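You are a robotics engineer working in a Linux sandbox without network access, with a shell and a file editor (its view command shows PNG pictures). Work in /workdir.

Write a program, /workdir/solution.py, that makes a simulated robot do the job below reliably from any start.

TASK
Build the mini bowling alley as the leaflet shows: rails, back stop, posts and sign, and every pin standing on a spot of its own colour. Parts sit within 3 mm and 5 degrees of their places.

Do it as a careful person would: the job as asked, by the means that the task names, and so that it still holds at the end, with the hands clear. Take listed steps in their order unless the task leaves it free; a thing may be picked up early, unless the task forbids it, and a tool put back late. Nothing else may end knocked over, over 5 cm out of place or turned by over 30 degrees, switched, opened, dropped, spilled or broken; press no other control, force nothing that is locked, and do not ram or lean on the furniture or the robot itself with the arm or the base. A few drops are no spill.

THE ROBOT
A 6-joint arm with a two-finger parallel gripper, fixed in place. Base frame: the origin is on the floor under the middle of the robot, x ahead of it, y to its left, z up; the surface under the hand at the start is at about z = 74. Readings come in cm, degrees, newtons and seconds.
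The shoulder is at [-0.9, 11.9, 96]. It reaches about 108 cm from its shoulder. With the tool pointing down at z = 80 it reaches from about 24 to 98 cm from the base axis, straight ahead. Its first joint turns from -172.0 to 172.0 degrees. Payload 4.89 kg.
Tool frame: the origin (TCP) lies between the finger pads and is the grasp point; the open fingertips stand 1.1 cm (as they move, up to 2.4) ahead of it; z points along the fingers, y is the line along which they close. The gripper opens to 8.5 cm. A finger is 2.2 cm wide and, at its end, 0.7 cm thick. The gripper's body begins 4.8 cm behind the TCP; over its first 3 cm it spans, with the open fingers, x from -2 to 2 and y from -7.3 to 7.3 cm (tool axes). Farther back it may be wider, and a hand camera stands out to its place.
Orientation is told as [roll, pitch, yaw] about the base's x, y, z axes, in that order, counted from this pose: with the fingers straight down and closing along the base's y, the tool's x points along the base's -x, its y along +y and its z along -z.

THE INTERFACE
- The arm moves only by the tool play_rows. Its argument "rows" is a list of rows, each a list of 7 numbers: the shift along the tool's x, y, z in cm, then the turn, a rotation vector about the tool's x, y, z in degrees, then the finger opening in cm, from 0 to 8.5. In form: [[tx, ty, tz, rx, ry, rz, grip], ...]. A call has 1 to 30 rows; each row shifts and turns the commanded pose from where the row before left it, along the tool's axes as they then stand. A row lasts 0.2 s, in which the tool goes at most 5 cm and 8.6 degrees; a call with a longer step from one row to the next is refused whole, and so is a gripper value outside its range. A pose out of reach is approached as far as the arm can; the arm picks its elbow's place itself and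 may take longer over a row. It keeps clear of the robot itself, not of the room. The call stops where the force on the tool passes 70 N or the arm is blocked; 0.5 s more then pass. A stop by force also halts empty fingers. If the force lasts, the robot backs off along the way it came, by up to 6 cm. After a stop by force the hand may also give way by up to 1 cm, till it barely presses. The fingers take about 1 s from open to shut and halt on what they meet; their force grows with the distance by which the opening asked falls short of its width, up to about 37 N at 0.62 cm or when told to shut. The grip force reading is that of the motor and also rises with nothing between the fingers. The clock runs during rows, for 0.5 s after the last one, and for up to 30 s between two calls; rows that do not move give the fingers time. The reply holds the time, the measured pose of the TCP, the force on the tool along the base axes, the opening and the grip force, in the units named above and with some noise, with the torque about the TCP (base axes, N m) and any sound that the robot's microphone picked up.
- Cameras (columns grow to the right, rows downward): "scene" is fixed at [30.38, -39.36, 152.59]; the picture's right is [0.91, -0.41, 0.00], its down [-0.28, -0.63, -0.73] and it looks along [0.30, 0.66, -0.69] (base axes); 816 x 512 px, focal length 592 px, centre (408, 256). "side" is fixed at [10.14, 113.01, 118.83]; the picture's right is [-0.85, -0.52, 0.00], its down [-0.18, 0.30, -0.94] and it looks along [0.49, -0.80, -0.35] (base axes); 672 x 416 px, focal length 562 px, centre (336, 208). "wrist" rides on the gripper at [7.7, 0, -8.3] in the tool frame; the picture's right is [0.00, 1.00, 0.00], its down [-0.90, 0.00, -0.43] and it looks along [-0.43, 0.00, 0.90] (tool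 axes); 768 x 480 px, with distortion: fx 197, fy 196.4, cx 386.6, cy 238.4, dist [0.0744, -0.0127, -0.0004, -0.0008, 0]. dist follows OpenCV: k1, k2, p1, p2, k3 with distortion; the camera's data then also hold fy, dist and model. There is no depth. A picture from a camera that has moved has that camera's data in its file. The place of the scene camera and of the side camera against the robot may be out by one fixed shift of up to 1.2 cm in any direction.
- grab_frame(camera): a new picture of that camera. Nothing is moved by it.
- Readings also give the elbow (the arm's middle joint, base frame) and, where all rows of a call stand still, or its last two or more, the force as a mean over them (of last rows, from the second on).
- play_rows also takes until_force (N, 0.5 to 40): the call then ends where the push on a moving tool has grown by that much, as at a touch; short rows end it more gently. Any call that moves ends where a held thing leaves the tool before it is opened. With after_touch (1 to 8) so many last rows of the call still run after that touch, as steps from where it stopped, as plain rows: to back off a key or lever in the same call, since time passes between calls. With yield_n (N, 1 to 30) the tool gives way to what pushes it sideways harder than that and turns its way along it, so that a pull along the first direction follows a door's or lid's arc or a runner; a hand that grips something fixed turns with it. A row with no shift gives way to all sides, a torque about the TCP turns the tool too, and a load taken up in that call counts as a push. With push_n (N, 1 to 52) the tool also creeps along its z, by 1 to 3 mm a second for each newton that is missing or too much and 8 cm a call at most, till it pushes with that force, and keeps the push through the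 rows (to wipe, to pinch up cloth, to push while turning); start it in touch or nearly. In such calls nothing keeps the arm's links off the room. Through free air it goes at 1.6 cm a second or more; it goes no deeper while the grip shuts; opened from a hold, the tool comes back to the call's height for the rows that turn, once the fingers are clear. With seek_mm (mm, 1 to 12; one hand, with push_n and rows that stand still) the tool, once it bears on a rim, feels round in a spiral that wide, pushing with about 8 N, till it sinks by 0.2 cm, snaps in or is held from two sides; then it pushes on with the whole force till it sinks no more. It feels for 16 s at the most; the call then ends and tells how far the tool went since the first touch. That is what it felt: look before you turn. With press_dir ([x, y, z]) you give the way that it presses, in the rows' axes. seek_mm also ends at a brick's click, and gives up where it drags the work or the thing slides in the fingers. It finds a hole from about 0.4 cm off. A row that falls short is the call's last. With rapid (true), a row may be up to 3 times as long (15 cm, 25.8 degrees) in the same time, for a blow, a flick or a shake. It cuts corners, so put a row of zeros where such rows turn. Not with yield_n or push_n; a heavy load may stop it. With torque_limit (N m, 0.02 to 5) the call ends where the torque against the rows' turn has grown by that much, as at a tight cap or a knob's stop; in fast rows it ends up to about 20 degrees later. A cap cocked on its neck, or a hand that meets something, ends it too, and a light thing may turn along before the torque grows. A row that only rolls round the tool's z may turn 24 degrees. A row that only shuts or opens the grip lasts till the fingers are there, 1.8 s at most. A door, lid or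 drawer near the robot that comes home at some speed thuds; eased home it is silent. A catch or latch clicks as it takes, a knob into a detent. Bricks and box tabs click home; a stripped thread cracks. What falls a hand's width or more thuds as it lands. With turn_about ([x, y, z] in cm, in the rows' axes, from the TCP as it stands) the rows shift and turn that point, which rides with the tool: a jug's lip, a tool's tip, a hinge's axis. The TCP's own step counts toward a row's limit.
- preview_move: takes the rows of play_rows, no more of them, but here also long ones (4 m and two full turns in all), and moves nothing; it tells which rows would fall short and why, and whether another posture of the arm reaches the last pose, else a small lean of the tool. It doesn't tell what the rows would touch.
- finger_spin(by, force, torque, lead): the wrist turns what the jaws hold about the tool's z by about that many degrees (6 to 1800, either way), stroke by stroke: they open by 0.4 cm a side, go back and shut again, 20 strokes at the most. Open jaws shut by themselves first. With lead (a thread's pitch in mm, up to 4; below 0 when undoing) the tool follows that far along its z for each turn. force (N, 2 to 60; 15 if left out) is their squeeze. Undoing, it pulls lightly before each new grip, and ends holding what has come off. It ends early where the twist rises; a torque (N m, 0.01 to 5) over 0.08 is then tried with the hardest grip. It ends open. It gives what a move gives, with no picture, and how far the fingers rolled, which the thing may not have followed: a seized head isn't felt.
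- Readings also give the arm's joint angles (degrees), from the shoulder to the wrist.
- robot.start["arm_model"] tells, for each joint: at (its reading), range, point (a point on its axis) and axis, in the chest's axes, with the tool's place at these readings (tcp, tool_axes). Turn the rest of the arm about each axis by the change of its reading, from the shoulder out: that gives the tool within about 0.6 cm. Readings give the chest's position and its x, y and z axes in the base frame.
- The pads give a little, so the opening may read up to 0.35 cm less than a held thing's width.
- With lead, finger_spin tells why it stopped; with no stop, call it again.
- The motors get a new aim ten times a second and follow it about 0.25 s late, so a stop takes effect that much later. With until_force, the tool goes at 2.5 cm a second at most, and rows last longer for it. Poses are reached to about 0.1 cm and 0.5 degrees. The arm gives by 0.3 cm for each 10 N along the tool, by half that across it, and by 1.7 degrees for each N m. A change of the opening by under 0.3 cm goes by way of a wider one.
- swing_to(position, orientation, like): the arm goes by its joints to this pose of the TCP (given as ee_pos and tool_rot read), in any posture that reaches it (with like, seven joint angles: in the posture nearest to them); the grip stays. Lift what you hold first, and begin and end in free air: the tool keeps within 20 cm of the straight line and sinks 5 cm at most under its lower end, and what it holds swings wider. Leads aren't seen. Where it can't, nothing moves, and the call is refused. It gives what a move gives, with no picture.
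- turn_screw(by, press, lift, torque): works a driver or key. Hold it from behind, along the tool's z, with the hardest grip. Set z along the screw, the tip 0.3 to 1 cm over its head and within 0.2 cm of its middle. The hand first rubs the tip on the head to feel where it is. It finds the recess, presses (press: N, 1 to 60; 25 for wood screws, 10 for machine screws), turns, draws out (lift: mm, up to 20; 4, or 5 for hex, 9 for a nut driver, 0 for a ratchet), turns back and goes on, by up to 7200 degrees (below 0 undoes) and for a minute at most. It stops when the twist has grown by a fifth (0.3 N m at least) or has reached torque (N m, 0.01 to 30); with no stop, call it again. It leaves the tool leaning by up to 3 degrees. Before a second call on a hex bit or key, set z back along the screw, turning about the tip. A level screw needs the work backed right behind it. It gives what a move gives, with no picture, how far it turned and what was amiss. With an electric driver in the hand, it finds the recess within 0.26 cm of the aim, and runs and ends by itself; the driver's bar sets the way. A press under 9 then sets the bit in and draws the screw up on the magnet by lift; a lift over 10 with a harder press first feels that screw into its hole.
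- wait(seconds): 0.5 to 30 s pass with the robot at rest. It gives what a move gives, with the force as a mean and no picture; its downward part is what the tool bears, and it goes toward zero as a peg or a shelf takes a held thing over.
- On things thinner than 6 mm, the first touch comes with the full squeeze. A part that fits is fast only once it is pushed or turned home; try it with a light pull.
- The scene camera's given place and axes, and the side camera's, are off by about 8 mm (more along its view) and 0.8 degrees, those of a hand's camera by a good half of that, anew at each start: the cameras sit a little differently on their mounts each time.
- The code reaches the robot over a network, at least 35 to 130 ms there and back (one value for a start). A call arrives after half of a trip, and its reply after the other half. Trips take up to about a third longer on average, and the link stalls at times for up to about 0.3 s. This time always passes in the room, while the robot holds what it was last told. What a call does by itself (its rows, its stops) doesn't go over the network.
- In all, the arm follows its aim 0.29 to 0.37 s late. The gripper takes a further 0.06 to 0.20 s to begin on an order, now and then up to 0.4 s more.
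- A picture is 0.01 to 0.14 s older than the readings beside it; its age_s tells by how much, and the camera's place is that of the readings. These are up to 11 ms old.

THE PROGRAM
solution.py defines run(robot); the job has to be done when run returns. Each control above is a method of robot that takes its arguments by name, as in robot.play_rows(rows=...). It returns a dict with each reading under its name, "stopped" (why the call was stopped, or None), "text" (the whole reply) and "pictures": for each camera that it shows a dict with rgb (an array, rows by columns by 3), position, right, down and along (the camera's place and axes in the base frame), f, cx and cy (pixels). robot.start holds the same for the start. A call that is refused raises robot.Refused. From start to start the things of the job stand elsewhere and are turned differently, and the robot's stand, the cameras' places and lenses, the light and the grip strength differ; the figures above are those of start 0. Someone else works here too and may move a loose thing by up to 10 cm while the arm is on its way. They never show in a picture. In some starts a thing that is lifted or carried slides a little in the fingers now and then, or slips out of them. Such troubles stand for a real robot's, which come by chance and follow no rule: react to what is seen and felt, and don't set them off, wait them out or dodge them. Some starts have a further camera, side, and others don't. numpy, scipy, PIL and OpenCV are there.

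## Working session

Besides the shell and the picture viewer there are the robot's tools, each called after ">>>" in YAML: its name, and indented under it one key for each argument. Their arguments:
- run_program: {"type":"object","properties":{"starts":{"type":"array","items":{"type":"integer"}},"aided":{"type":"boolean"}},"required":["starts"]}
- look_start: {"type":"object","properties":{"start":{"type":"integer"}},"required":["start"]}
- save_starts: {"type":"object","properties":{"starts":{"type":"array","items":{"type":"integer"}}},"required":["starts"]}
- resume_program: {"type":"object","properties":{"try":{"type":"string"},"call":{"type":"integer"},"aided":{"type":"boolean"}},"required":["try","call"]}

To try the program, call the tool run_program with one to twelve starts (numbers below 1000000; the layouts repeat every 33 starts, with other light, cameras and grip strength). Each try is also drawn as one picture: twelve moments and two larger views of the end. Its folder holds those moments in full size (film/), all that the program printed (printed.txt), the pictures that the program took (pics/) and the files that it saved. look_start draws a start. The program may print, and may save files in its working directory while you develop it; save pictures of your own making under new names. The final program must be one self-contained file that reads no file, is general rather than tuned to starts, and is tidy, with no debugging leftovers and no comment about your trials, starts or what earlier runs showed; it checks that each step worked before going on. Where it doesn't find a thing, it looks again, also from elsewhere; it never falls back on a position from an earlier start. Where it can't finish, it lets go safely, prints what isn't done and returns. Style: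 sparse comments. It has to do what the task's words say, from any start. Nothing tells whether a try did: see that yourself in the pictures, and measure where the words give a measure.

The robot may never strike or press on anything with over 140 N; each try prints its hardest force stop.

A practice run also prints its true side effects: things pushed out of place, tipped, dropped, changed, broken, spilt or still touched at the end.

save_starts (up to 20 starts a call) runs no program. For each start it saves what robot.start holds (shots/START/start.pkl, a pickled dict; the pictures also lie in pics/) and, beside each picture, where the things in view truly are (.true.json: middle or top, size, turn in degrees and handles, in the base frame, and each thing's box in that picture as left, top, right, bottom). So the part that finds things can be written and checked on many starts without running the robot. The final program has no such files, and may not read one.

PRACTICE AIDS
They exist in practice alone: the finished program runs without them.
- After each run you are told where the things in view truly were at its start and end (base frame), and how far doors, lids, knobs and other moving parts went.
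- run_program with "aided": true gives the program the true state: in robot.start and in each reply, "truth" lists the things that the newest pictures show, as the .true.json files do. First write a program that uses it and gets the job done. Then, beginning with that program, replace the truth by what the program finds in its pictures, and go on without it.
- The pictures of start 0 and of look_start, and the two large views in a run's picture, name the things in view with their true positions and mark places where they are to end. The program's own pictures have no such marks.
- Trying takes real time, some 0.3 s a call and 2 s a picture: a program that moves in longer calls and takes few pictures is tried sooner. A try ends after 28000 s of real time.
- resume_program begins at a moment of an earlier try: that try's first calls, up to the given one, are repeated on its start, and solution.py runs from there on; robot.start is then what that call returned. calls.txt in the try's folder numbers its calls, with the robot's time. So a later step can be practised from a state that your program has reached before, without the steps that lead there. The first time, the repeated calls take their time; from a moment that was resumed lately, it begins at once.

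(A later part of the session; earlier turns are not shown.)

```bash
cd /workdir && cat p/10_base.py p/20_arm.py
```

```text
"""Builds the mini bowling alley: rails, back stop, posts, sign, then the pins from the rear row to the front.

Lengths are in cm and angles in degrees. The lane's frame lies in the middle of the board's face, with y toward the
foul line and z up.
"""
import itertools
from collections import namedtuple

import cv2
import numpy as np
from scipy.ndimage import find_objects, label, uniform_filter1d
from scipy.optimize import least_squares
from scipy.spatial.transform import Rotation

X, Y, Z = np.eye(3)
TABLE, MAT = 74.0, 74.9
ROWS = ('blue', 'green', 'yellow', 'red')


class Trouble(Exception):
    """A step that could not be done."""


# ---------------------------------------------------------------- geometry

def unit(v):
    v = np.asarray(v, float)
    return v / np.maximum(np.linalg.norm(v, axis=-1, keepdims=True), 1e-9)


def norm(v):
    return np.linalg.norm(v, axis=-1)


def turn(rotvec):
    return Rotation.from_rotvec(np.array(rotvec, float), degrees=True).as_matrix()


def rotvec_of(R):
    return Rotation.from_matrix(R).as_rotvec(degrees=True)


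def heading(angle):
    a = np.radians(angle)
    return np.stack([np.cos(a), np.sin(a), np.zeros_like(a)], -1)


def bearing(v):
    return np.degrees(np.arctan2(v[..., 1], v[..., 0]))


def angle_between(a, b):
    return np.degrees(np.arccos(np.clip(unit(a) @ unit(b), -1, 1)))


def wrapped(angle):
    return (angle + 180) % 360 - 180


def axes(z, x):
    """The rotation with this z axis whose x axis is nearest to x."""
    z = unit(z)
    y = unit(np.cross(z, x))
    return np.stack([np.cross(y, z), y, z], -1)


def swing(a, b):
    """The shortest rotation vector that takes direction a to b."""
    return unit(np.cross(a, b)) * angle_between(a, b)


def grid(*ranges):
    return np.stack(np.meshgrid(*ranges, indexing='ij'), -1)


class Pose:
    def __init__(self, p=(0, 0, 0), R=np.eye(3)):
        self.p, self.R = np.array(p, float), np.array(R, float)
        self.x, self.y, self.z = self.R.T

    def __matmul__(self, other):
        return Pose(self.at(other.p), self.R @ other.R)

    def at(self, local):
        return self.p + np.asarray(local, float) @ self.R.T

    def local(self, world):
        return (np.asarray(world, float) - self.p) @ self.R

    def inverse(self):
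        return Pose(-self.p @ self.R, self.R.T)

    def moved(self, shift):
        return Pose(self.p + shift, self.R)

    def varied(self, v):
        return self @ Pose(v[:3], turn(v[3:6]))


# ---------------------------------------------------------------- pictures

def strength(chroma, colour):
    """How strongly each pixel has this colour: about 1 on the paint itself, about 0 or less elsewhere."""
    u, v = chroma[..., 0], chroma[..., 1]
    if colour == 'red':
        return u - np.abs(v)
    if colour == 'yellow':
        return 1.3 * -v - 4 * np.maximum(u + 0.15 * v, 0) - 1.6 * np.maximum(-u - 0.1, 0)
    if colour == 'green':
        return 1.5 * np.minimum(-u, -v)
    if colour == 'blue':
        return 1.5 * np.minimum(-u, v)
    if colour == 'teal':
        return -u - 2 * np.abs(v)
    return 2.5 * np.minimum(u, -v) - 2.5 * np.maximum(np.abs(u + v) - 0.3, 0)


def paint(chroma, colour):
    return np.clip((strength(chroma, colour) - 0.25) / 0.3, 0, 1)


def open_to(chroma, colour):
    """Where no paint of another colour may hide a thing of this colour."""
    return 1 - np.max([paint(chroma, other) for other in ROWS if other != colour], 0)


class View:
    """A picture with its lens and its place."""

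    def __init__(self, picture):
        self.rgb = picture['rgb'].astype(np.float32)
        R = np.array([picture['right'], picture['down'], picture['along']], float).T
        self.pose = Pose(picture['position'], Rotation.from_matrix(R).as_matrix())
        self.focal = np.array([picture['f'], picture.get('fy', picture['f'])], float)
        self.centre = np.array([picture['cx'], picture['cy']], float)
        self.dist = np.array(picture.get('dist', np.zeros(5)), float)
        self.clear = np.zeros(self.rgb.shape[:2], np.float32)
        self.clear[3:-3, 3:-3] = 1
        self.tool = None
        self._chroma = None

    def pixel(self, points):
        q = self.pose.local(points)
        depth = np.maximum(q[..., 2], 1e-2)
        x, y = q[..., 0] / depth, q[..., 1] / depth
        k1, k2, p1, p2, k3 = self.dist
        r2 = np.minimum(x * x + y * y, 5.0)
        gain = 1 + r2 * (k1 + r2 * (k2 + r2 * k3))
        xy = np.clip(x * y, -5, 5)
        return np.stack([x * gain + 2 * p1 * xy + p2 * (r2 + 2 * np.minimum(x * x, 5)),
                         y * gain + 2 * p2 * xy + p1 * (r2 + 2 * np.minimum(y * y, 5))], -1) * self.focal + self.centre

    def ray(self, pixels):
        pixels = np.asarray(pixels, float)
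        K = np.array([[self.focal[0], 0, self.centre[0]], [0, self.focal[1], self.centre[1]], [0, 0, 1]])
        flat = cv2.undistortPointsIter(pixels.reshape(-1, 1, 2), K, self.dist, None, None, (3, 30, 1e-7))
        flat = flat.reshape(pixels.shape)
        return unit(np.concatenate([flat, np.ones_like(flat[..., :1])], -1)) @ self.pose.R.T

    def sample(self, image, points):
        return sample(image, self.pixel(points))

    def sees(self, points):
        return self.sample(self.clear, points) > 0.99

    @property
    def chroma(self):
        """Log ratios of red and of blue to green, with the colour cast taken out."""
        if self._chroma is None:
            f = np.log(cv2.GaussianBlur(self.rgb, (0, 0), 0.7) + 4)
            c = f[..., [0, 2]] - f[..., [1]]
            pale = (self.clear > 0) & (f[..., 1] > 4.2) & (np.abs(c[..., 0] - c[..., 1] + 0.03) < 0.22) \
                & (np.abs(c).max(-1) < 0.3)
            self._chroma = c - (np.median(c[pale], 0) if pale.sum() > 500 else np.float32(0.07))
        return self._chroma

    def paint(self, colour, points):
        return paint(self.sample(self.chroma, points), colour)

    def speckle(self):
        """Marks fine two-way texture, such as the flutes in a cardboard edge."""
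        corners = np.sqrt(np.abs(cv2.cornerMinEigenVal(cv2.GaussianBlur(np.log(self.rgb[..., 0] + 12), (0, 0), 0.5), 5)))
        floor = 2 * np.median(corners)
        return np.clip((corners - floor) / (floor + 0.03), 0, 1)

    def straight_map(self):
        """For each pixel of a picture without distortion, its place in this one."""
        rows, columns = self.clear.shape
        flat = (grid(np.arange(rows), np.arange(columns))[..., ::-1] - self.centre) / self.focal
        return self.pixel(self.pose.at(np.dstack([flat, np.ones((rows, columns))]))).astype(np.float32)


class Volume:
    """The mean, over the views that see it, of some picture's value at each cell over a patch of the table."""
    CELL = 0.4

    def __init__(self, views, value, frame, size, weight=lambda view: view.clear):
        self.frame = frame.moved(-frame.R @ [size[0] / 2, size[1] / 2, 0] - frame.p[2] * Z)
        self.shape = tuple(int(side / self.CELL) for side in size)
        straight = views[0].straight_map()
        self.images = [(view, cv2.remap(np.dstack([value(view) * trust, trust]), straight, None, cv2.INTER_LINEAR))
                       for view, trust in zip(views, map(weight, views))]
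        self.levels, self.quorum = {}, min(2.5, 0.7 * len(views))

    def level(self, z):
        key = int(round(z / self.CELL))
        if key not in self.levels:
            total = np.zeros(self.shape + (2,), np.float32)
            for view, image in self.images:
                H = view.pose.R.T @ np.c_[self.frame.y * self.CELL, self.frame.x * self.CELL,
                                          self.frame.at(key * self.CELL * Z) - view.pose.p]
                if view.pose.p[2] > z + 3:
                    H[:2] = H[:2] * view.focal[:, None] + view.centre[:, None] * H[2]
                    total += cv2.warpPerspective(image, H, self.shape[::-1], flags=cv2.INTER_LINEAR | cv2.WARP_INVERSE_MAP)
            self.levels[key] = total[..., 0] / np.maximum(total[..., 1], self.quorum)
        return self.levels[key]

    def search(self, points, weights, angles, heights, least, apart=2.0):
        """Yields (score, pose) where the weighted points of a model score at least `least`, the best first."""
        pad = int(norm(points[:, :2]).max() / self.CELL) + 2
        poses = [Pose(height * Z, turn(angle * Z)) for height in heights for angle in angles]
        padded, best, which = {}, np.full(self.shape, -1, np.float32), np.zeros(self.shape, int)
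        for index, pose in enumerate(poses):
            score = np.zeros(self.shape, np.float32)
            for (i, j, k), weight in zip(np.round(pose.at(points) / self.CELL).astype(int) + [pad, pad, 0], weights):
                if k not in padded:
                    padded[k] = np.pad(self.level(k * self.CELL), pad)
                score = cv2.scaleAdd(padded[k][i:i + self.shape[0], j:j + self.shape[1]], float(weight), score)
            which[score > best] = index
            best = np.maximum(best, score)
        while best.max() >= least:
            cell = peak(best)
            pose = poses[which[cell]].moved(np.r_[cell, 0] * self.CELL)
            yield float(best[cell]), self.frame @ pose
            for x, y, _ in np.round(pose.at(np.r_[points[weights > 0], [[0, 0, 0]]]) / self.CELL).astype(int):
                cv2.circle(best, (int(y), int(x)), int(apart / self.CELL), -1, -1)


def sample(image, pixels):
    flat = np.clip(pixels, -1e4, 1e4).reshape(-1, 2).astype(np.float32)
    padded = np.zeros(((len(flat) // 1024 + 1) * 1024, 2), np.float32)
    padded[:len(flat)] = flat
    values = cv2.remap(image, padded.reshape(-1, 1024, 2), None, cv2.INTER_LINEAR)
    return values.reshape(-1, *image.shape[2:])[:len(flat)].reshape(pixels.shape[:-1] + image.shape[2:])


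def disc(radius):
    r = int(np.ceil(radius))
    return (norm(grid(np.arange(-r, r + 1), np.arange(-r, r + 1))) <= radius).astype(np.float32)


def shifted(image, by):
    """The image as seen from cells that lie `by` farther on."""
    return cv2.warpAffine(image, np.float32([[1, 0, -by[1]], [0, 1, -by[0]]]), image.shape[1::-1])


def peak(scores):
    return np.unravel_index(np.argmax(scores), scores.shape)


def robust_solve(design, target, scale, prior, start):
    """Least squares that shrugs off outliers; `prior` is how far each unknown, begun at `start`, may stray."""
    weight = np.ones(len(target))
    for spread in scale * np.array([4, 2, 1, 1]):
        A = np.r_[design * weight[:, None] / scale, np.diag(1 / np.asarray(prior, float))]
        v = np.linalg.lstsq(A, np.r_[target * weight / scale, -np.asarray(start) / prior], rcond=None)[0]
        weight = 1 / np.sqrt(1 + ((design @ v - target) / spread) ** 2)
    return v, np.abs(design @ v - target)


def meet(origins, rays):
    """The point nearest to these rays, and its distance from each."""
    across = np.eye(3) - rays[:, :, None] * rays[:, None, :]
    point = np.linalg.lstsq(across.sum(0), np.einsum('nij,nj->i', across, origins), rcond=None)[0]
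    return point, norm(np.cross(point - origins, rays))


def find_circle(view, centre, radius, spans, least=0.7):
    """The middle of a level disc near `centre`, at the same height, or None."""
    ring = heading(np.arange(0, 360, 7.5))
    design = np.c_[ring[:, :2], np.ones(len(ring))]
    centre = np.array(centre, float)
    for span in spans:
        radii = np.linspace(radius - span, radius + span, 31)
        pixels = view.pixel(centre + ring[:, None] * radii[:, None])
        if sample(view.clear, pixels).min() < 0.99:
            return None
        colours = sample(view.rgb, pixels)
        inner, outer = np.median(colours[:, :4].mean(1), 0), colours[:, -4:].mean(1, keepdims=True)
        contrast = norm(inner - outer)
        inside = np.clip(((colours - outer) * (inner - outer)).sum(-1) / (contrast ** 2 + 1), -0.1, 1.1)
        edge = radii[0] + (inside.sum(1) - 0.5) * (radii[1] - radii[0])
        weight = usable = (contrast[:, 0] > 18).astype(float)
        for _ in range(5):
            fit = np.linalg.lstsq(np.r_[design * weight[:, None], [Z]], np.r_[edge * weight, radius], rcond=None)[0]
            miss = np.abs(design @ fit - edge)
            weight = usable / np.sqrt(1 + (miss / 0.03) ** 2)
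        centre[:2] += fit[:2]
    return centre if np.mean(usable * (miss < 0.07)) > least and abs(fit[2] - radius) < 0.1 else None


# ---------------------------------------------------------------- the arm

FINGER_BALLS = 22
PAD = np.array([0, 0, 1.0])


def fingertip(opening):
    """How far the fingertips stand ahead of the TCP."""
    return np.interp(opening, [0, 2, 4, 6, 7.5, 8.5], [2.4, 2.4, 2.25, 1.9, 1.5, 1.1])


def hand_balls(opening):
    """The hand as balls (x, y, z, radius) in the tool's frame; the fingers come first."""
    half, tip = opening / 2, fingertip(opening)
    balls = []
    for side in (-1, 1):
        balls += [(x, side * (half + 0.35), tip - 0.35, 0.35) for x in (-0.75, 0, 0.75)]
        balls += [(x, side * (half + 0.55), tip - z, 0.55) for x in (-0.6, 0.6) for z in (1.1, 1.9, 2.7, 3.5)]
    for side in (-1, 1):
        balls += [(x, side * (half + 1.9), tip - z, 1.15) for x in (-0.6, 0.6) for z in (4.6, 5.9)]
        balls += [(x, side * y, z, 1.5) for x in (-0.5, 0.5) for y in (2.6, 4.8 + half / 4) for z in (-6.0, -7.8)]
    balls += [(0, y, -6.8, 2.0) for y in (-1.5, 1.5)]
    balls += [(0, 0, z, 4.2) for z in (-11, -14, -17, -20)]
    balls += [(x, y, -8.6, 1.9) for x in (5.2, 7.8) for y in (-1.2, 1.2)]
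    balls += [(-4.3, y, -8.4, 1.8) for y in (-1, 1)]
    return np.array(balls, float)


class Kinematics:
    """Closed-form reach of the six-joint arm, with its sizes taken from the arm's model."""

    def __init__(self, start):
        model = start['arm_model']
        chest = Pose(start['chest position'], np.array(start['chest axes']).T)
        base, shoulder, _, elbow, wrist, _, flange = chest.at(model['point'])
        side, down = np.array(model['axis'])[[1, 6]] @ chest.R.T
        tcp = chest.at(model['tcp'])
        self.base = np.r_[base[:2], shoulder[2]]
        self.length = (tcp - wrist) @ down
        centre = tcp - self.length * down
        self.lateral = (centre - base) @ side
        self.link = norm(np.cross(centre - wrist, side))
        upper, lower = norm(np.cross(elbow - shoulder, side)), norm(np.cross(wrist - elbow, side))
        self.span = 25.0, upper + lower - 1.0
        self.roll_zero = 0.0
        self.roll_zero = model['at'][6] - self.solve(tcp, chest.R @ np.array(model['tool_axes']).T)[2]
        self.roll_limit = model['range'][6][1] - 4

    def solve(self, p, R):
        """Reach to spare, the first and the last joint's angles, and the two wrist housings' places."""
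        z, y = R[..., 2], R[..., 1]
        centre = p - self.length * z
        out = centre - self.base
        first = bearing(out) - np.degrees(np.arcsin(np.minimum(self.lateral / norm(out[..., :2]), 1)))
        side = heading(first + 90)
        link = unit(np.cross(z, side))
        housing = centre - self.link * link
        stretch = norm(np.cross(housing - self.base, side))
        spare = np.minimum(self.span[1] - stretch, stretch - self.span[0])
        spare = np.minimum(spare, 40 * (0.88 - np.abs((z * side).sum(-1))))
        roll = np.degrees(np.arctan2((y * link).sum(-1), (y * np.cross(link, z)).sum(-1)))
        return spare, first, wrapped(roll + self.roll_zero), np.stack([centre, housing, housing - 9 * side], -2)

    def spare(self, p, R):
        spare, _, roll, _ = self.solve(p, R)
        return np.minimum(spare, (self.roll_limit - np.abs(roll)) / 2)

    def between(self, a, b, count):
        """Poses from a to b, turning the way that keeps the last joint within its range."""
        lean = swing(a.z, b.z)
        twist = rotvec_of((turn(lean) @ a.R).T @ b.R)[2]
        (_, first_a, roll_a, _), (_, first_b, roll_b, _) = self.solve(a.p, a.R), self.solve(b.p, b.R)
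        twist += 360 * np.round((roll_b - roll_a - wrapped(first_b - first_a) - twist) / 360)
        t = np.linspace(0, 1, count + 1)[1:, None]
        return a.p + t * (b.p - a.p), turn(t * lean) @ a.R @ turn(t * twist * Z), norm(lean) + abs(twist)


class Arm:
    def __init__(self, robot):
        self.robot = robot
        self.kin = Kinematics(robot.start)
        self.read(robot.start)
        self.aim, self.checks, self.grip = self.pose, 1, min(self.opening, 8.5)
        self.mount = self.pose.inverse() @ View(robot.start['pictures']['wrist']).pose

    def read(self, reply):
        R = Rotation.from_euler('xyz', reply['tool_rot'], degrees=True).as_matrix() @ np.diag([-1.0, 1.0, -1.0])
        self.pose = Pose(reply['ee_pos'], R)
        self.opening, self.force = reply['opening'], np.array(reply['ft_force'])
        self.stopped = reply.get('stopped')

    def play(self, rows, **options):
        rows = [[*map(float, row), float(self.grip)] for row in rows]
        self.read(self.robot.play_rows(rows=rows, **options))

    def move(self, *goals, step=3.0, force=None):
        """Goes straight through these poses. Returns False where a touch or a stop ended the move."""
        rows, at = [], self.aim
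        for goal in goals:
            sweep = self.kin.between(at, goal, 1)[2]
            count = int(max(norm(goal.p - at.p) / step, sweep / min(7.0, 4 * step))) + 1
            for p, R in zip(*self.kin.between(at, goal, count)[:2]):
                rows.append((np.r_[at.local(p), rotvec_of(at.R.T @ R)], Pose(p, R)))
                at = rows[-1][1]
            rows += [] if force else [(np.zeros(6), at)]
        for i in range(0, len(rows), 30):
            part = rows[i:i + 30]
            self.play([row for row, _ in part], **({'until_force': force} if force else {}))
            if self.stopped:
                self.aim = self.stop_place([self.aim] + [pose for _, pose in part]) if force else self.pose
                self.checks = min(self.checks, 3 if force else 0)
                return False
            self.aim = part[-1][1]
        if not force:
            self.settle_aim()
        return True

    def stop_place(self, way):
        places = []
        for a, b in zip(way, way[1:]):
            along = unit(b.p - a.p)
            places.append(a.moved(along * np.clip((self.pose.p - a.p) @ along, -0.5, norm(b.p - a.p))))
        return min(places, key=lambda place: norm(place.p - self.pose.p))

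    def settle_aim(self):
        """Draws the pose taken for commanded toward the measured one, which scatters about it."""
        off = np.r_[self.aim.local(self.pose.p), rotvec_of(self.aim.R.T @ self.pose.R)]
        self.checks = 1 if norm(off[:3]) > 0.45 or norm(off[3:]) > 1.0 else min(self.checks + 1, 6)
        self.aim = self.aim.varied(off / self.checks)

    def feel_for_gap(self, push, width):
        self.play(np.zeros((5, 6)), push_n=push, seek_mm=width, press_dir=(-Z @ self.aim.R).tolist())
        self.aim, self.checks = self.pose, 0

    def hand(self, opening):
        self.grip = opening
        self.play(np.zeros((1, 6)))

    def picture(self):
        view = View(self.robot.grab_frame(camera='wrist')['pictures']['wrist'])
        view.tool, view.pose = self.pose, self.pose @ self.mount
        half, tip = self.opening / 2, fingertip(self.opening)
        for side in (-1, 1):
            finger = [(x, side * (half + y), z) for x in (-1.4, 1.4) for y in (-0.3, 1.4) for z in (tip + 0.3, -2)]
            links = [(1.6, side * (half + y), z) for y in (-0.5, 3.6) for z in (tip - 3.6, tip - 5)]
            links += [(x, side * y, -6) for x in (-1, 2.4) for y in (0.5, 8)]
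            palm = [(x, side * y, z) for x, z in ((-1, -4.6), (2.2, -4.6), (3, -9)) for y in (0, 8)]
            for corners in (finger, links, palm):
                outline = cv2.convexHull(view.pixel(self.pose.at(corners)).astype(np.int32))
                cv2.fillConvexPoly(view.clear, outline, 0)
        return view
```

```bash
cd /workdir && cat p/30_lane.py p/40_parts.py
```

```text
# ---------------------------------------------------------------- the lane

SPOTS = np.array([(4.5 * (i - (3 - row) / 2), -12.88 + 3.897 * row, 0) for row in range(4) for i in range(4 - row)])
SPOT_COLOURS = [ROWS[row] for row in range(4) for _ in range(4 - row)]
SPOT_RADIUS = 1.65
LANE_RISE = 2.3
GROOVE_X, GROOVE_MIDDLE, GROOVE_DEPTH = 9.8, 0.73, 0.9
HOLE_X, HOLE_Y, HOLE_DEPTH = 7.0, -20.0, 3.0
SLOT_Y = -16.75
LANE_BOXES = (((-11, -22, -2), (11, 22, 0)), ((-9, -21.3, 0), (9, -18.7, HOLE_DEPTH)))
SLEEVE_DEPTH = 4.05


def search_lane(view, middle, reach, cell):
    """The best match of the spots' pattern in a picture, as (score from 0 to 1, the lane's pose)."""
    steps = np.arange(-reach, reach, cell)
    points = grid(middle[0] + steps, middle[1] + steps, [middle[2]])[:, :, 0]
    chroma, clear = view.sample(view.chroma, points), view.sample(view.clear, points)
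    inner = disc(1.2 / cell)
    outer = disc(2.7 / cell)
    gap = disc(2.0 / cell)
    outer -= np.pad(gap, (len(outer) - len(gap)) // 2)
    maps = {}
    for colour in ROWS:
        within, around = (cv2.filter2D(paint(chroma, colour) * clear, -1, mask / mask.sum()) for mask in (inner, outer))
        maps[colour] = np.maximum(within - 1.5 * around, 0)
    hub, best = SPOTS.mean(0), (0.0, None)
    for angle in np.arange(0, 360, 8 * cell):
        R = turn(angle * Z)
        score = sum(shifted(maps[colour], R @ (spot - hub) / cell) for spot, colour in zip(SPOTS, SPOT_COLOURS))
        if score.max() / len(SPOTS) > best[0]:
            best = score.max() / len(SPOTS), Pose(points[peak(score)] - R @ hub, R)
    return best


def spot_pixels(view, lane):
    """The indices and the pixels of the spots that show whole."""
    found = [(i, find_circle(view, spot, SPOT_RADIUS, (0.5, 0.5, 0.5))) for i, spot in enumerate(lane.at(SPOTS))]
    found = [(i, centre) for i, centre in found if centre is not None and view.paint(SPOT_COLOURS[i], centre) > 0.5]
    return [i for i, _ in found], view.pixel(np.reshape([centre for _, centre in found], (-1, 3)))


def calibrate(views, lanes, mount):
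    """Fits the camera's place on the hand and the lane's pose to the spots in several views."""
    lane = lanes[0]
    for _ in range(2):
        seen = [spot_pixels(view, guess) for view, guess in zip(views, lanes)]

        def misses(v):
            spots = lane.varied(np.r_[v[6:9], 0, 0, v[9]]).at(SPOTS)
            for view in views:
                view.pose = view.tool @ mount.varied(v[:6])
            return np.concatenate([(view.pixel(spots[which]) - pixels).ravel()
                                   for view, (which, pixels) in zip(views, seen)] + [0.1 * v[:6]])

        fit = least_squares(misses, np.zeros(10), loss='soft_l1', f_scale=0.3)
        error = np.sqrt(np.mean(misses(fit.x) ** 2))
        mount, lane = mount.varied(fit.x[:6]), lane.varied(np.r_[fit.x[6:9], 0, 0, fit.x[9]])
        lanes = [lane] * len(views)
    good = sum(len(which) >= 6 for which, _ in seen) >= 4 and error < 0.6
    return (mount, lane) if good else None


def track_lane(views, lane):
    """The lane's pose after a small shift on the table, or None where too few spots show."""
    for _ in range(2):
        seen = [(view, *spot_pixels(view, lane)) for view in views]
        if len({i for _, which, _ in seen for i in which}) < 4:
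            return None

        def misses(v):
            spots = lane.varied([v[0], v[1], 0, 0, 0, v[2]]).at(SPOTS)
            return np.concatenate([(view.pixel(spots[which]) - pixels).ravel() for view, which, pixels in seen])

        v = least_squares(misses, np.zeros(3), loss='soft_l1', f_scale=0.3).x
        lane = lane.varied([v[0], v[1], 0, 0, 0, v[2]])
    return lane


# ---------------------------------------------------------------- the parts

class Solid:
    """A box, rounded by a radius, that the hand keeps clear of."""

    def __init__(self, pose, low, high, radius=0.0):
        low, high = np.array(low, float), np.array(high, float)
        self.pose, self.half, self.radius = pose @ Pose((low + high) / 2), (high - low) / 2, radius

    def distance(self, points):
        q = np.abs(self.pose.local(points)) - self.half
        return norm(np.maximum(q, 0)) + np.minimum(q.max(-1), 0) - self.radius


def nudge(pose, pivot, v):
    """The pose shifted by v[:3] and turned by v[3:6] about `pivot`, all in its own axes."""
    return pose @ Pose(pivot + v[:3], turn(v[3:6])) @ Pose(-pivot)


def motion_rows(points, normals, pivot):
    """How far points move along their normals with each part of a nudge."""
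    return np.c_[normals, np.radians(np.cross(points - pivot, normals))]


def fit_edges(edges, views, pose, prior, pivot, spans):
    """The pose near this one that best matches a part's edges in these views, and what share of them they confirm."""
    total = np.zeros(7)
    for span in spans:
        points, normals, offsets, clean = map(np.concatenate, zip(*(edges(view, pose, span) for view in views)))
        if clean.sum() < 12:
            return pose, 0.0
        design = np.c_[motion_rows(points, normals, pivot), np.ones(len(offsets))][clean]
        v, miss = robust_solve(design, offsets[clean], 0.05, np.r_[prior, 0.02], total)
        pose, total[:6] = nudge(pose, pivot, v), total[:6] + v[:6]
    return pose, np.sum(miss < 0.12) / len(clean)


class Rod:
    """A turned part. Its frame lies in the middle of its foot, with z along its axis."""

    def __init__(self, name, colour, outline, holds, proof, stripes=(-1, -1)):
        self.name, self.colour, self.holds, self.proof, self.stripes = name, colour, holds, proof, stripes
        self.outline = np.array(outline, float)
        self.length, self.radius = self.outline[-1, 1], self.outline[:, 0].max()
        edges = np.diff(self.outline, axis=0)
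        slopes = bearing(edges) - 90
        rings = []
        for start, edge, slope, after in zip(self.outline, edges, slopes, np.r_[slopes[1:], 90]):
            rings += [(*(start + t * edge), slope) for t in np.linspace(0, 1, int(norm(edge) / 0.3) + 2)]
            rings += [(*(start + edge), a) for a in np.arange(slope, after, 12)[1:]]
        r, h, slope = (column[:, None, None] for column in np.array(rings).T)
        around = heading(np.arange(0, 360, 7.5))
        self.skin = r * around + h * Z
        self.normals = np.cos(np.radians(slope)) * around + np.sin(np.radians(slope)) * Z

    def width(self, h):
        return 2 * np.interp(h, self.outline[1:-1, 1], self.outline[1:-1, 0])

    def plain(self, h):
        return (h < self.stripes[0]) | (h > self.stripes[1])

    def grip(self, hold, tilt):
        """The tool's pose in the part's frame, for a hand that holds it at this height and leans this far from its axis."""
        R = turn(tilt * Y) @ axes(-Z, X)
        depth = max(1.3 * np.cos(np.radians(tilt)), 1.1)
        return Pose(hold * Z - (fingertip(0) - depth) * R[:, 2], R)

    def balls(self):
        h = np.linspace(0.6 * self.radius, self.length - 0.5, 9)
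        return np.c_[0 * h, 0 * h, h, np.maximum(self.width(h), self.width(h + 1)) / 2]

    def solids(self, pose):
        body = self.outline[self.outline[:, 0] > 0.9 * self.radius, 1].max()
        top = self.width(self.length - 0.6) / 2
        return [Solid(pose, 0.5 * self.radius * Z, (body - 0.4) * Z, self.radius),
                Solid(pose, (body - 0.4) * Z, (self.length - 0.4) * Z, top + 0.05)]

    def edges(self, view, pose, span):
        """The outline's points in sight, their normals, how far out from them an edge shows, and if it is a clean one."""
        eye = pose.local(view.pose.p)
        facing = ((self.skin - eye) * self.normals).sum(-1) > 0
        rim = facing != np.roll(facing, 1, 1)
        rim[1:] |= facing[1:] != facing[:-1]
        rim &= self.plain(self.skin[..., 2])
        points, normals = self.skin[rim], self.normals[rim]
        keep = np.unique(np.round(view.pixel(pose.at(points)) / 2) @ [1e4, 1], return_index=True)[1]
        points, rays = points[keep], unit(points[keep] - eye)
        normals = unit(normals[keep] - rays * (normals[keep] * rays).sum(-1, keepdims=True))
        sight = points + 0.3 * normals - eye
        h = np.linspace(0, self.length, 18)
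        crossings = eye + sight[:, None] * ((h - eye[2]) / (sight[:, 2:] + 1e-9))[..., None]
        outermost = (norm(crossings[..., :2]) > self.width(h) / 2).all(1)
        points, normals = points[outermost], normals[outermost]
        t = np.arange(-min(span, 0.9 * self.radius), span + 0.01, 0.04)
        pixels = view.pixel(pose.at(points[:, None] + normals[:, None] * t[:, None]))
        painted = paint(sample(view.chroma, pixels), self.colour)
        rough = t[np.argmax(np.cumsum(painted - 0.5, 1), 1)]
        slope = (np.gradient(sample(view.rgb, pixels), axis=1) ** 2).sum(-1) + 1e-6
        slope *= np.exp(-((t - rough[:, None]) / 0.2) ** 2)
        inner = t < rough[:, None]
        clean = (inner.sum(1) > 2) & (rough < span - 0.1) & (np.abs(painted - inner).mean(1) < 0.2)
        seen = sample(view.clear, pixels).min(1) > 0.99
        return points[seen], normals[seen], (slope @ t / slope.sum(1))[seen], clean[seen]

    def fit(self, views, pose, prior, pivot=None):
        pivot = self.length / 2 * Z if pivot is None else pivot
        return fit_edges(self.edges, views, pose, np.r_[prior, 1e-3], pivot, (0.9, 0.6, 0.45))

    def locate_held(self, view, pose, pivot, first):
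        """The pose in the fingers, in which the part may have turned a little about the pads, or None."""
        pose, support = self.fit([view], pose, (0.2, 0.08, 0.03, 0.5, 2.0), pivot)
        return pose if support > 0.5 else None

    def fit_top(self, views, pose):
        return pose, 0.0

    def cover(self, view, pose):
        """What share of the part's inside shows its colour, or None where too little of it is in sight."""
        h = np.linspace(0.7, self.length - 0.5, 14)
        h = h[self.plain(h), None]
        across = unit(np.cross(pose.z, pose.p - view.pose.p))
        points = np.concatenate([pose.p + h * pose.z + side * 0.3 * self.width(h) * across for side in (-1, 0, 1)])
        free = view.sees(points) & (open_to(view.sample(view.chroma, points), self.colour) > 0.7)
        return np.mean(view.paint(self.colour, points[free]) > 0.5) if free.mean() > 0.35 else None

    def search(self, volume, lying, floors, least, most=12):
        h = np.linspace(0.8, self.length - 0.7, 9)
        h = h[self.plain(h) & (lying or h > self.length - 8)]
        if lying:
            model = Pose((-self.length / 2, 0, self.radius), axes(X, Z))
            ring, angles = np.array([Y, -Y]), np.arange(0, 360, 10)
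        else:
            model, ring, angles = Pose(), heading(np.arange(0, 360, 60)), [0]
        around = (h[:, None] * Z + ring[:, None] * (self.width(h)[:, None] / 2 + 0.9)).reshape(-1, 3)
        beyond = np.array([self.length + 1.0, -1.0][:1 + lying])[:, None] * Z
        points = model.at(np.r_[h[:, None] * Z, around, beyond])
        weights = np.r_[np.full(len(h), 1 / len(h)), np.full(len(around), -0.5 / len(around)), np.full(len(beyond), -0.1)]
        return [(score, pose @ model) for score, pose in
                itertools.islice(volume.search(points, weights, angles, floors, least, apart=1.7), most)]


class Pin(Rod):
    RINGS = np.array([2.55, 3.05, 3.45, 3.8, 4.3])

    def fit_top(self, views, pose):
        """The pose of a standing pin, told by its flat top, and how well the views agree on it."""
        top = pose.at((self.length - 0.03) * Z)
        found = [(view, find_circle(view, top, 0.885, (0.5, 0.35, 0.25, 0.25), least=0.6))
                 for view in views if angle_between(view.pose.p - top, Z) < 60]
        shifts = np.array([centre - top for view, centre in found if centre is not None and norm(centre - top) < 0.9
                           and strength(view.sample(view.chroma, centre), self.colour) > 0.12])
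        if len(shifts) == 0:
            return pose, 0.0
        misses = norm(shifts - np.median(shifts, 0))
        if np.sum(misses < 0.15) < max(min(len(views), 2), len(shifts) / 2):
            return pose, 0.0
        return pose.moved(shifts[misses < 0.15].mean(0)), 1 - np.minimum(misses, 0.3).mean()

    def locate_held(self, view, pose, pivot, first):
        """The pose in the fingers, told by the two white rings, or None. Small turns are left to the touch and to a later look."""
        pitches, scores = np.arange(-100, 100, 0.5), []
        for pitch in pitches:
            guess = nudge(pose, pivot, np.r_[0, 0, 0, pitch * Y])
            around = heading(bearing(guess.local(view.pose.p)) + np.arange(-40, 41, 10))
            colours = view.sample(view.rgb, guess.at(self.radius * around + self.RINGS[:, None, None] * Z))
            white = np.log(colours.min(-1) + 8).mean(1)
            scores.append(white[1::2].min() - white[::2].mean() - np.ptp(white[::2]) / 3)
        scores = np.array(scores)
        if scores[np.abs(pitches) < 7].max() > max(0.08, 0.6 * scores.max()):
            return pose
        return nudge(pose, pivot, np.r_[0, 0, 0, pitches[np.argmax(scores)] * Y]) if scores.max() > 0.2 else None


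class Panel:
    """A cardboard part. Its frame lies in the middle of its lower edge, with x along it and z up."""
    FLUTE, GAUGE = 0.765, 0.48

    def __init__(self, name, top_line, ends, travel, push, slack, grip_at=0.0, thickness=0.3):
        self.name, self.top_line, self.grip_at, self.thickness = name, np.array(top_line, float), grip_at, thickness
        self.half, self.travel, self.push, self.slack = self.top_line[-1, 0], travel, push, slack
        self.ends = np.array(ends)

    def top(self, s, w=0.0):
        s, w = np.broadcast_arrays(s, w)
        return np.stack([s, w, np.interp(s, *self.top_line.T)], -1)

    def balls(self):
        top = self.top(np.linspace(-self.half, self.half, int(self.half) + 2))
        return np.c_[np.r_[top, top * [1, 1, 0] + 0.3 * Z], np.full(2 * len(top), self.thickness / 2 + 0.15)]

    def solids(self, pose):
        spans = zip(self.top_line, self.top_line[1:])
        return [Solid(pose, (a[0], 0, 0), (b[0], 0, max(a[1], b[1])), self.thickness / 2) for a, b in spans]

    def grips(self, pose):
        """The ways to take the part, as (preference, the tool's pose in the part's frame, the width in the fingers)."""
        return [(0.1 * (depth - side), Pose(self.top(self.grip_at) - depth * Z, axes(-Z, side * X)), self.GAUGE)
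                for side, depth in itertools.product((-1, 1), (0.1, 1.0))]

    def search(self, speckle, least):
        on = self.top(np.linspace(0.5 - self.half, self.half - 0.5, 16))
        beside = np.r_[on[::3] + 1.6 * Y, on[1::3] - 1.6 * Y]
        beyond = self.top(np.outer([-1, 1], self.half + np.array([0.9, 1.8])).ravel())
        weights = np.r_[np.full(16, 1 / 16), np.full(len(beside), -0.7 / len(beside)), np.full(4, -1 / 16)]
        angles = np.arange(0, 180 if self.top_line[0, 1] == self.top_line[-1, 1] else 360, 36 / self.half)
        return speckle.search(np.r_[on, beside, beyond], weights, angles, TABLE + np.arange(0, 2.5, 0.4), least)

    def sightings(self, view, pose, span):
        """Places along the top edge, and how far across from them the flutes show."""
        s = np.arange(self.ends[0] + 0.2, self.ends[1] - 0.2, self.FLUTE / 8)
        w = np.arange(-span - 0.3, span + 0.31, 0.05)
        pixels = view.pixel(pose.at(self.top(s[:, None], w)))
        light = np.sqrt(sample(view.rgb, pixels)[..., 0] + 8)
        seen = cv2.erode(sample(view.clear, pixels).min(1)[:, None], np.ones((9, 1))) > 0.99
        ripple = (light - cv2.blur(light, (1, 8))) * seen * np.exp(-2j * np.pi * s / self.FLUTE)[:, None]
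        found = []
        for i in range(0, len(s) - 32, 12):
            window = np.hanning(34)[1:-1] * seen[i:i + 32, 0]
            energy = np.abs(window @ ripple[i:i + 32] / 16) ** 2
            middle = np.argmax(np.convolve(energy, np.ones(7), 'same'))
            near = np.abs(w - w[middle]) < 0.33
            if window.sum() > 14 and abs(w[middle]) <= span and energy[near].mean() > 0.002 + 3 * np.median(energy[~near]):
                found.append((s[i + 16], energy[near] @ w[near] / energy[near].sum()))
        return np.reshape(found, (-1, 2)).T

    def line_up(self, view, pose, spans):
        """The pose moved across and turned to match the top edge in a view from straight over it, or None."""
        for span in spans:
            s, w = self.sightings(view, pose, span)
            if len(s) < 4:
                return None
            v, miss = robust_solve(np.c_[np.ones(len(s)), np.radians(s)], w, 0.05, (2, 10), (0, 0))
            pose = pose.varied([0, v[0], 0, 0, 0, v[1]])
        return pose if np.median(miss) < 0.08 else None

    def end_shown(self, view, pose, end, span):
        """The point, on the line of the top edge, at which one of its ends shows, or None."""
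        t = np.arange(-span - 1, span + 0.6, 0.04)
        points = pose.at(self.top(end + np.sign(end) * t[:, None], np.array([-0.4, 0.4, -0.1, 0, 0.1])))
        seen = view.sees(points).all(1)
        if not seen[t < 0.4].all():
            return None
        colours = np.sqrt(view.sample(view.rgb, points[seen]) + 8)
        beside = np.linspace(colours[:, 0], colours[:, 1], 5, axis=1)
        unlike = norm(colours[:, 2:, None] - beside[:, None]).min(2).mean(1)
        last = 24
        for _ in range(2):
            usual = np.median(unlike[max(last - 24, 0):last + 1])
            last = np.argmax(np.cumsum(np.minimum(unlike, usual) - 0.45 * usual))
        return points[last, 3] if 10 < last < len(unlike) - 6 else None

    def match_ends(self, views, pose, span, rise):
        """The pose moved along, and up by about `rise` at most, to match the ends, and how many sightings agree."""
        normals, gaps = [], []
        for view, end in itertools.product(views, self.ends):
            point = self.end_shown(view, self.line_up(view, pose, (0.5,)) or pose, end, span)
            if point is not None:
                normals.append(unit(np.cross(pose.local(point) - pose.local(view.pose.p), Y)))
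                gaps.append(normals[-1] @ (pose.local(point) - self.top(end)))
        if len(gaps) < 3:
            return pose, 0
        v, miss = robust_solve(np.array(normals)[:, ::2], np.array(gaps), 0.07, (3, rise), (0, 0))
        return pose @ Pose([v[0], 0, v[1]]), np.sum(miss < 0.2)

    def edge_points(self):
        return self.top(np.arange(*self.ends, self.FLUTE / 8)[:, None], np.array([-0.08, 0, 0.08]))

    def locate(self, views, pose):
        """The pose that matches the top edge in views from straight over it, or None."""
        pair = max(itertools.combinations(views, 2), key=lambda pair: abs((pair[0].pose.p - pair[1].pose.p) @ pose.x))
        pose, pivot = self.match_ends(views, Pose(pose.p, axes(Z, pose.x)), 2.0, 3)[0], self.top(0.0)
        frames = [self.line_up(view, pose, (0.5,)) or pose for view in pair]

        def likeness(options):
            points = nudged(self.edge_points(), pivot, options)
            return alike(*(flutes(view, frame.at(points)) for view, frame in zip(pair, frames)))

        v, best = climb(likeness, [0], [0], np.arange(-0.55, 0.56, 0.11), np.arange(-6, 6.1, 7 / self.half))
        pose, agreeing = self.match_ends(views, nudge(frames[0], pivot, np.r_[v[:3], v[3] * Y]), 0.7, 1e-3)
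        return pose if best > 0.4 and agreeing >= 3 and abs((pair[0].pose.p - pair[1].pose.p) @ pose.x) > 4 else None

    def locate_held(self, view, pose, pivot, first):
        """The pose in the fingers, or None. `first` is the view and the pose from when the part was gripped."""
        first_view, first_pose = first
        pivot = np.r_[first_pose.local(first_view.pose.p)[0], pivot[1:]]
        edge = first_pose.local((self.line_up(first_view, first_pose, (0.4,)) or first_pose).at(self.edge_points()))
        edge = edge[(np.abs(edge[:, 0, 0] - pivot[0]) < 8) & first_view.sees(first_pose.at(edge)).all(1)]
        if len(edge) < 24:
            return None
        pattern = flutes(first_view, first_pose.at(edge))

        def likeness(options):
            return alike(pattern, flutes(view, pose.at(nudged(edge, pivot, options)))) - (options / (3, 3, 30, 60)) ** 2 @ np.ones(4)

        along = np.arange(-0.2, 0.21, 0.1)
        v, best = climb(likeness, along, (-0.04, 0, 0.04), np.arange(-0.3, 0.31, 0.1), (-1.5, 0, 1.5))
        if best < 0.8:
            v, best = climb(likeness, along, (v[1], v[1] + 0.02), np.arange(-3.6, 1.5, 0.12), np.arange(-10, 10.1, 2.5))
        return nudge(pose, pivot, np.r_[v[0], 0, v[2], 0, v[3], 0]) if best > 0.5 else None


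class Sign(Panel):
    """Where the sign lies flat, it is told by the white frame on its face and taken by its upper and lower edge."""
    MIDDLE, FRAME = 2.75 * Z, np.array([5.85, 0, 2.4])

    def grips(self, pose):
        if pose.z[2] > 0.9:
            return super().grips(pose)
        grips, height = [], 2 * self.MIDDLE[2]
        for side, lean, along in itertools.product((-1, 1), (0, -15, 15, -30, 30, -42, 42), (0, -2.5, 2.5)):
            R = turn(lean * Z) @ axes(-np.sign(pose.y[2]) * Y, side * X)
            back = fingertip(height) + (1.1 * abs(R[0, 2]) - 0.55) / abs(R[1, 2])
            grips.append((-abs(lean) / 100 - abs(along) / 20, Pose(self.MIDDLE + along * X - back * R[:, 2], R), height - 0.1))
        return grips

    def edges(self, view, pose, span):
        """The frame's points in sight, their normals, how far out from them its line shows, and if it is a clean one."""
        eye, along = pose.local(view.pose.p), np.linspace(-0.85, 0.85, 17)
        frame = np.array([(side, 0, t) for side in (-1, 1) for t in along[::2]] + [(t, 0, side) for side in (-1, 1) for t in along])
        points, normals = self.MIDDLE + self.FRAME * frame + 0.18 * np.sign(eye[1]) * Y, np.trunc(frame)
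        t = np.arange(-span - 0.24, span + 0.25, 0.03)
        pixels = view.pixel(pose.at(points[:, None] + normals[:, None] * t[:, None]))
        light = np.sqrt(sample(view.rgb[..., 0], pixels) + 8)
        ridge = light[:, 8:-8] - np.maximum(light[:, :-16], light[:, 16:])
        weight = np.maximum(ridge - 0.6 * ridge.max(1, keepdims=True), 1e-9)
        normals[:, 1] = ((points - eye) * normals).sum(1) / (eye - points)[:, 1]
        seen = sample(view.clear, pixels).min(1) > 0.99
        return points[seen], normals[seen], (weight @ t[8:-8] / weight.sum(1))[seen], ridge.max(1)[seen] > 0.5

    def locate_lying(self, views, pose):
        """The pose of the sign lying near this one, or None. The sleeves end short of its upper edge."""
        if len(views) < 2:
            return None
        pose, support = fit_edges(self.edges, views, pose, (1, 1, 1, 10, 10, 10), self.MIDDLE, (0.9, 0.6, 0.4, 0.25))
        probes = pose.at(grid([-7, 7], [0], [0.4, 1.8, 3.7, 5.1]))
        colours = np.array([view.sample(view.rgb, probes) for view in views])
        lower, _, upper = norm(np.diff(colours, axis=-2)).mean((0, 1, 2))
        pose = pose if upper > lower else nudge(pose, self.MIDDLE, np.r_[0, 0, 0, 180 * Y])
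        return pose if support > 0.65 and pose.z[2] < 0.9 else None

    def locate_held(self, view, pose, pivot, first):
        if abs(pose.local(view.pose.p)[1]) < 2:
            return super().locate_held(view, pose, pivot, first)
        pose, support = fit_edges(self.edges, [view], pose, (0.5, 0.3, 0.03, 1, 0.3, 3), self.MIDDLE, (0.9, 0.6, 0.4, 0.25))
        return pose if support > 0.6 else None


def nudged(points, pivot, options):
    """The points for each option of a shift and a pitch."""
    return np.einsum('nij,swj->nswi', turn(options[:, 3:] * Y), points - pivot) + pivot + options[:, None, None, :3]


def flutes(view, points):
    """The fine pattern along rows of points, and where it is in sight."""
    pixels = view.pixel(points)
    light = np.sqrt(sample(view.rgb[..., 0], pixels) + 8)
    return light - uniform_filter1d(light, 8, axis=-2), uniform_filter1d(sample(view.clear, pixels), 9, axis=-2) > 0.99


def alike(a, b):
    seen = a[1] & b[1]
    both, first, second = ((p * q * seen).sum((-2, -1)) for p, q in ((a[0], b[0]), (a[0], a[0]), (b[0], b[0])))
    return both / np.sqrt(first * second + 1e-6) * (seen.mean((-2, -1)) > 0.5)


def climb(merit, *ranges):
    """The option of highest merit on a grid, refined, and its merit."""
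    options = grid(*ranges).reshape(-1, len(ranges))
    around = grid(*([0] if len(r) < 2 else (r[1] - r[0]) * np.arange(-1, 2) for r in ranges)).reshape(-1, len(ranges))
    for fineness in (0.5, 0.5, 0.25, 0.25, 0.1, 0):
        merits = merit(options)
        options = options[np.argmax(merits)] + fineness * around
    return options[0], merits.max()


PIN_OUTLINE = [(0, 0), (1.3, 0), (1.43, 0.15), (1.48, 4.0), (1.42, 4.6), (1.27, 5.2), (1.03, 5.85), (0.82, 6.4),
               (0.74, 6.85), (0.74, 7.25), (0.9, 7.27), (0.9, 8.4), (0.82, 8.5), (0, 8.5)]
PINS = {colour: Pin(colour + ' pin', colour, PIN_OUTLINE, holds=(7.9, 1.6), proof=0.35, stripes=(2.3, 4.3)) for colour in ROWS}
POST = Rod('post', 'wood', [(0, 0), (0.4, 0), (0.5, 0.15), (0.5, 13.35), (0.4, 13.5), (0, 13.5)], holds=(10.8, 12.4, 8.8),
           proof=0.7)
RAIL = Panel('rail', [(-19.2, 6.1), (-6.7, 6.1), (2.9, 3.1), (19.2, 3.1)], ends=(-19.24, 18.6), travel=GROOVE_DEPTH,
             push=5, slack=(0.27, 0.35, 0.25), grip_at=-5.0)
BACK_STOP = Panel('back stop', [(-11.4, 8.2), (11.4, 8.2)], ends=(-10.98, 10.98), travel=5.3, push=14, slack=(0.2, 0.45, 0.25))
SIGN = Sign('sign', [(-7.8, 5.5), (7.8, 5.5)], ends=(-6.24, 6.24), travel=SLEEVE_DEPTH, push=5, slack=(0.35, 0.35, 0.4),
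            thickness=1.6)
```

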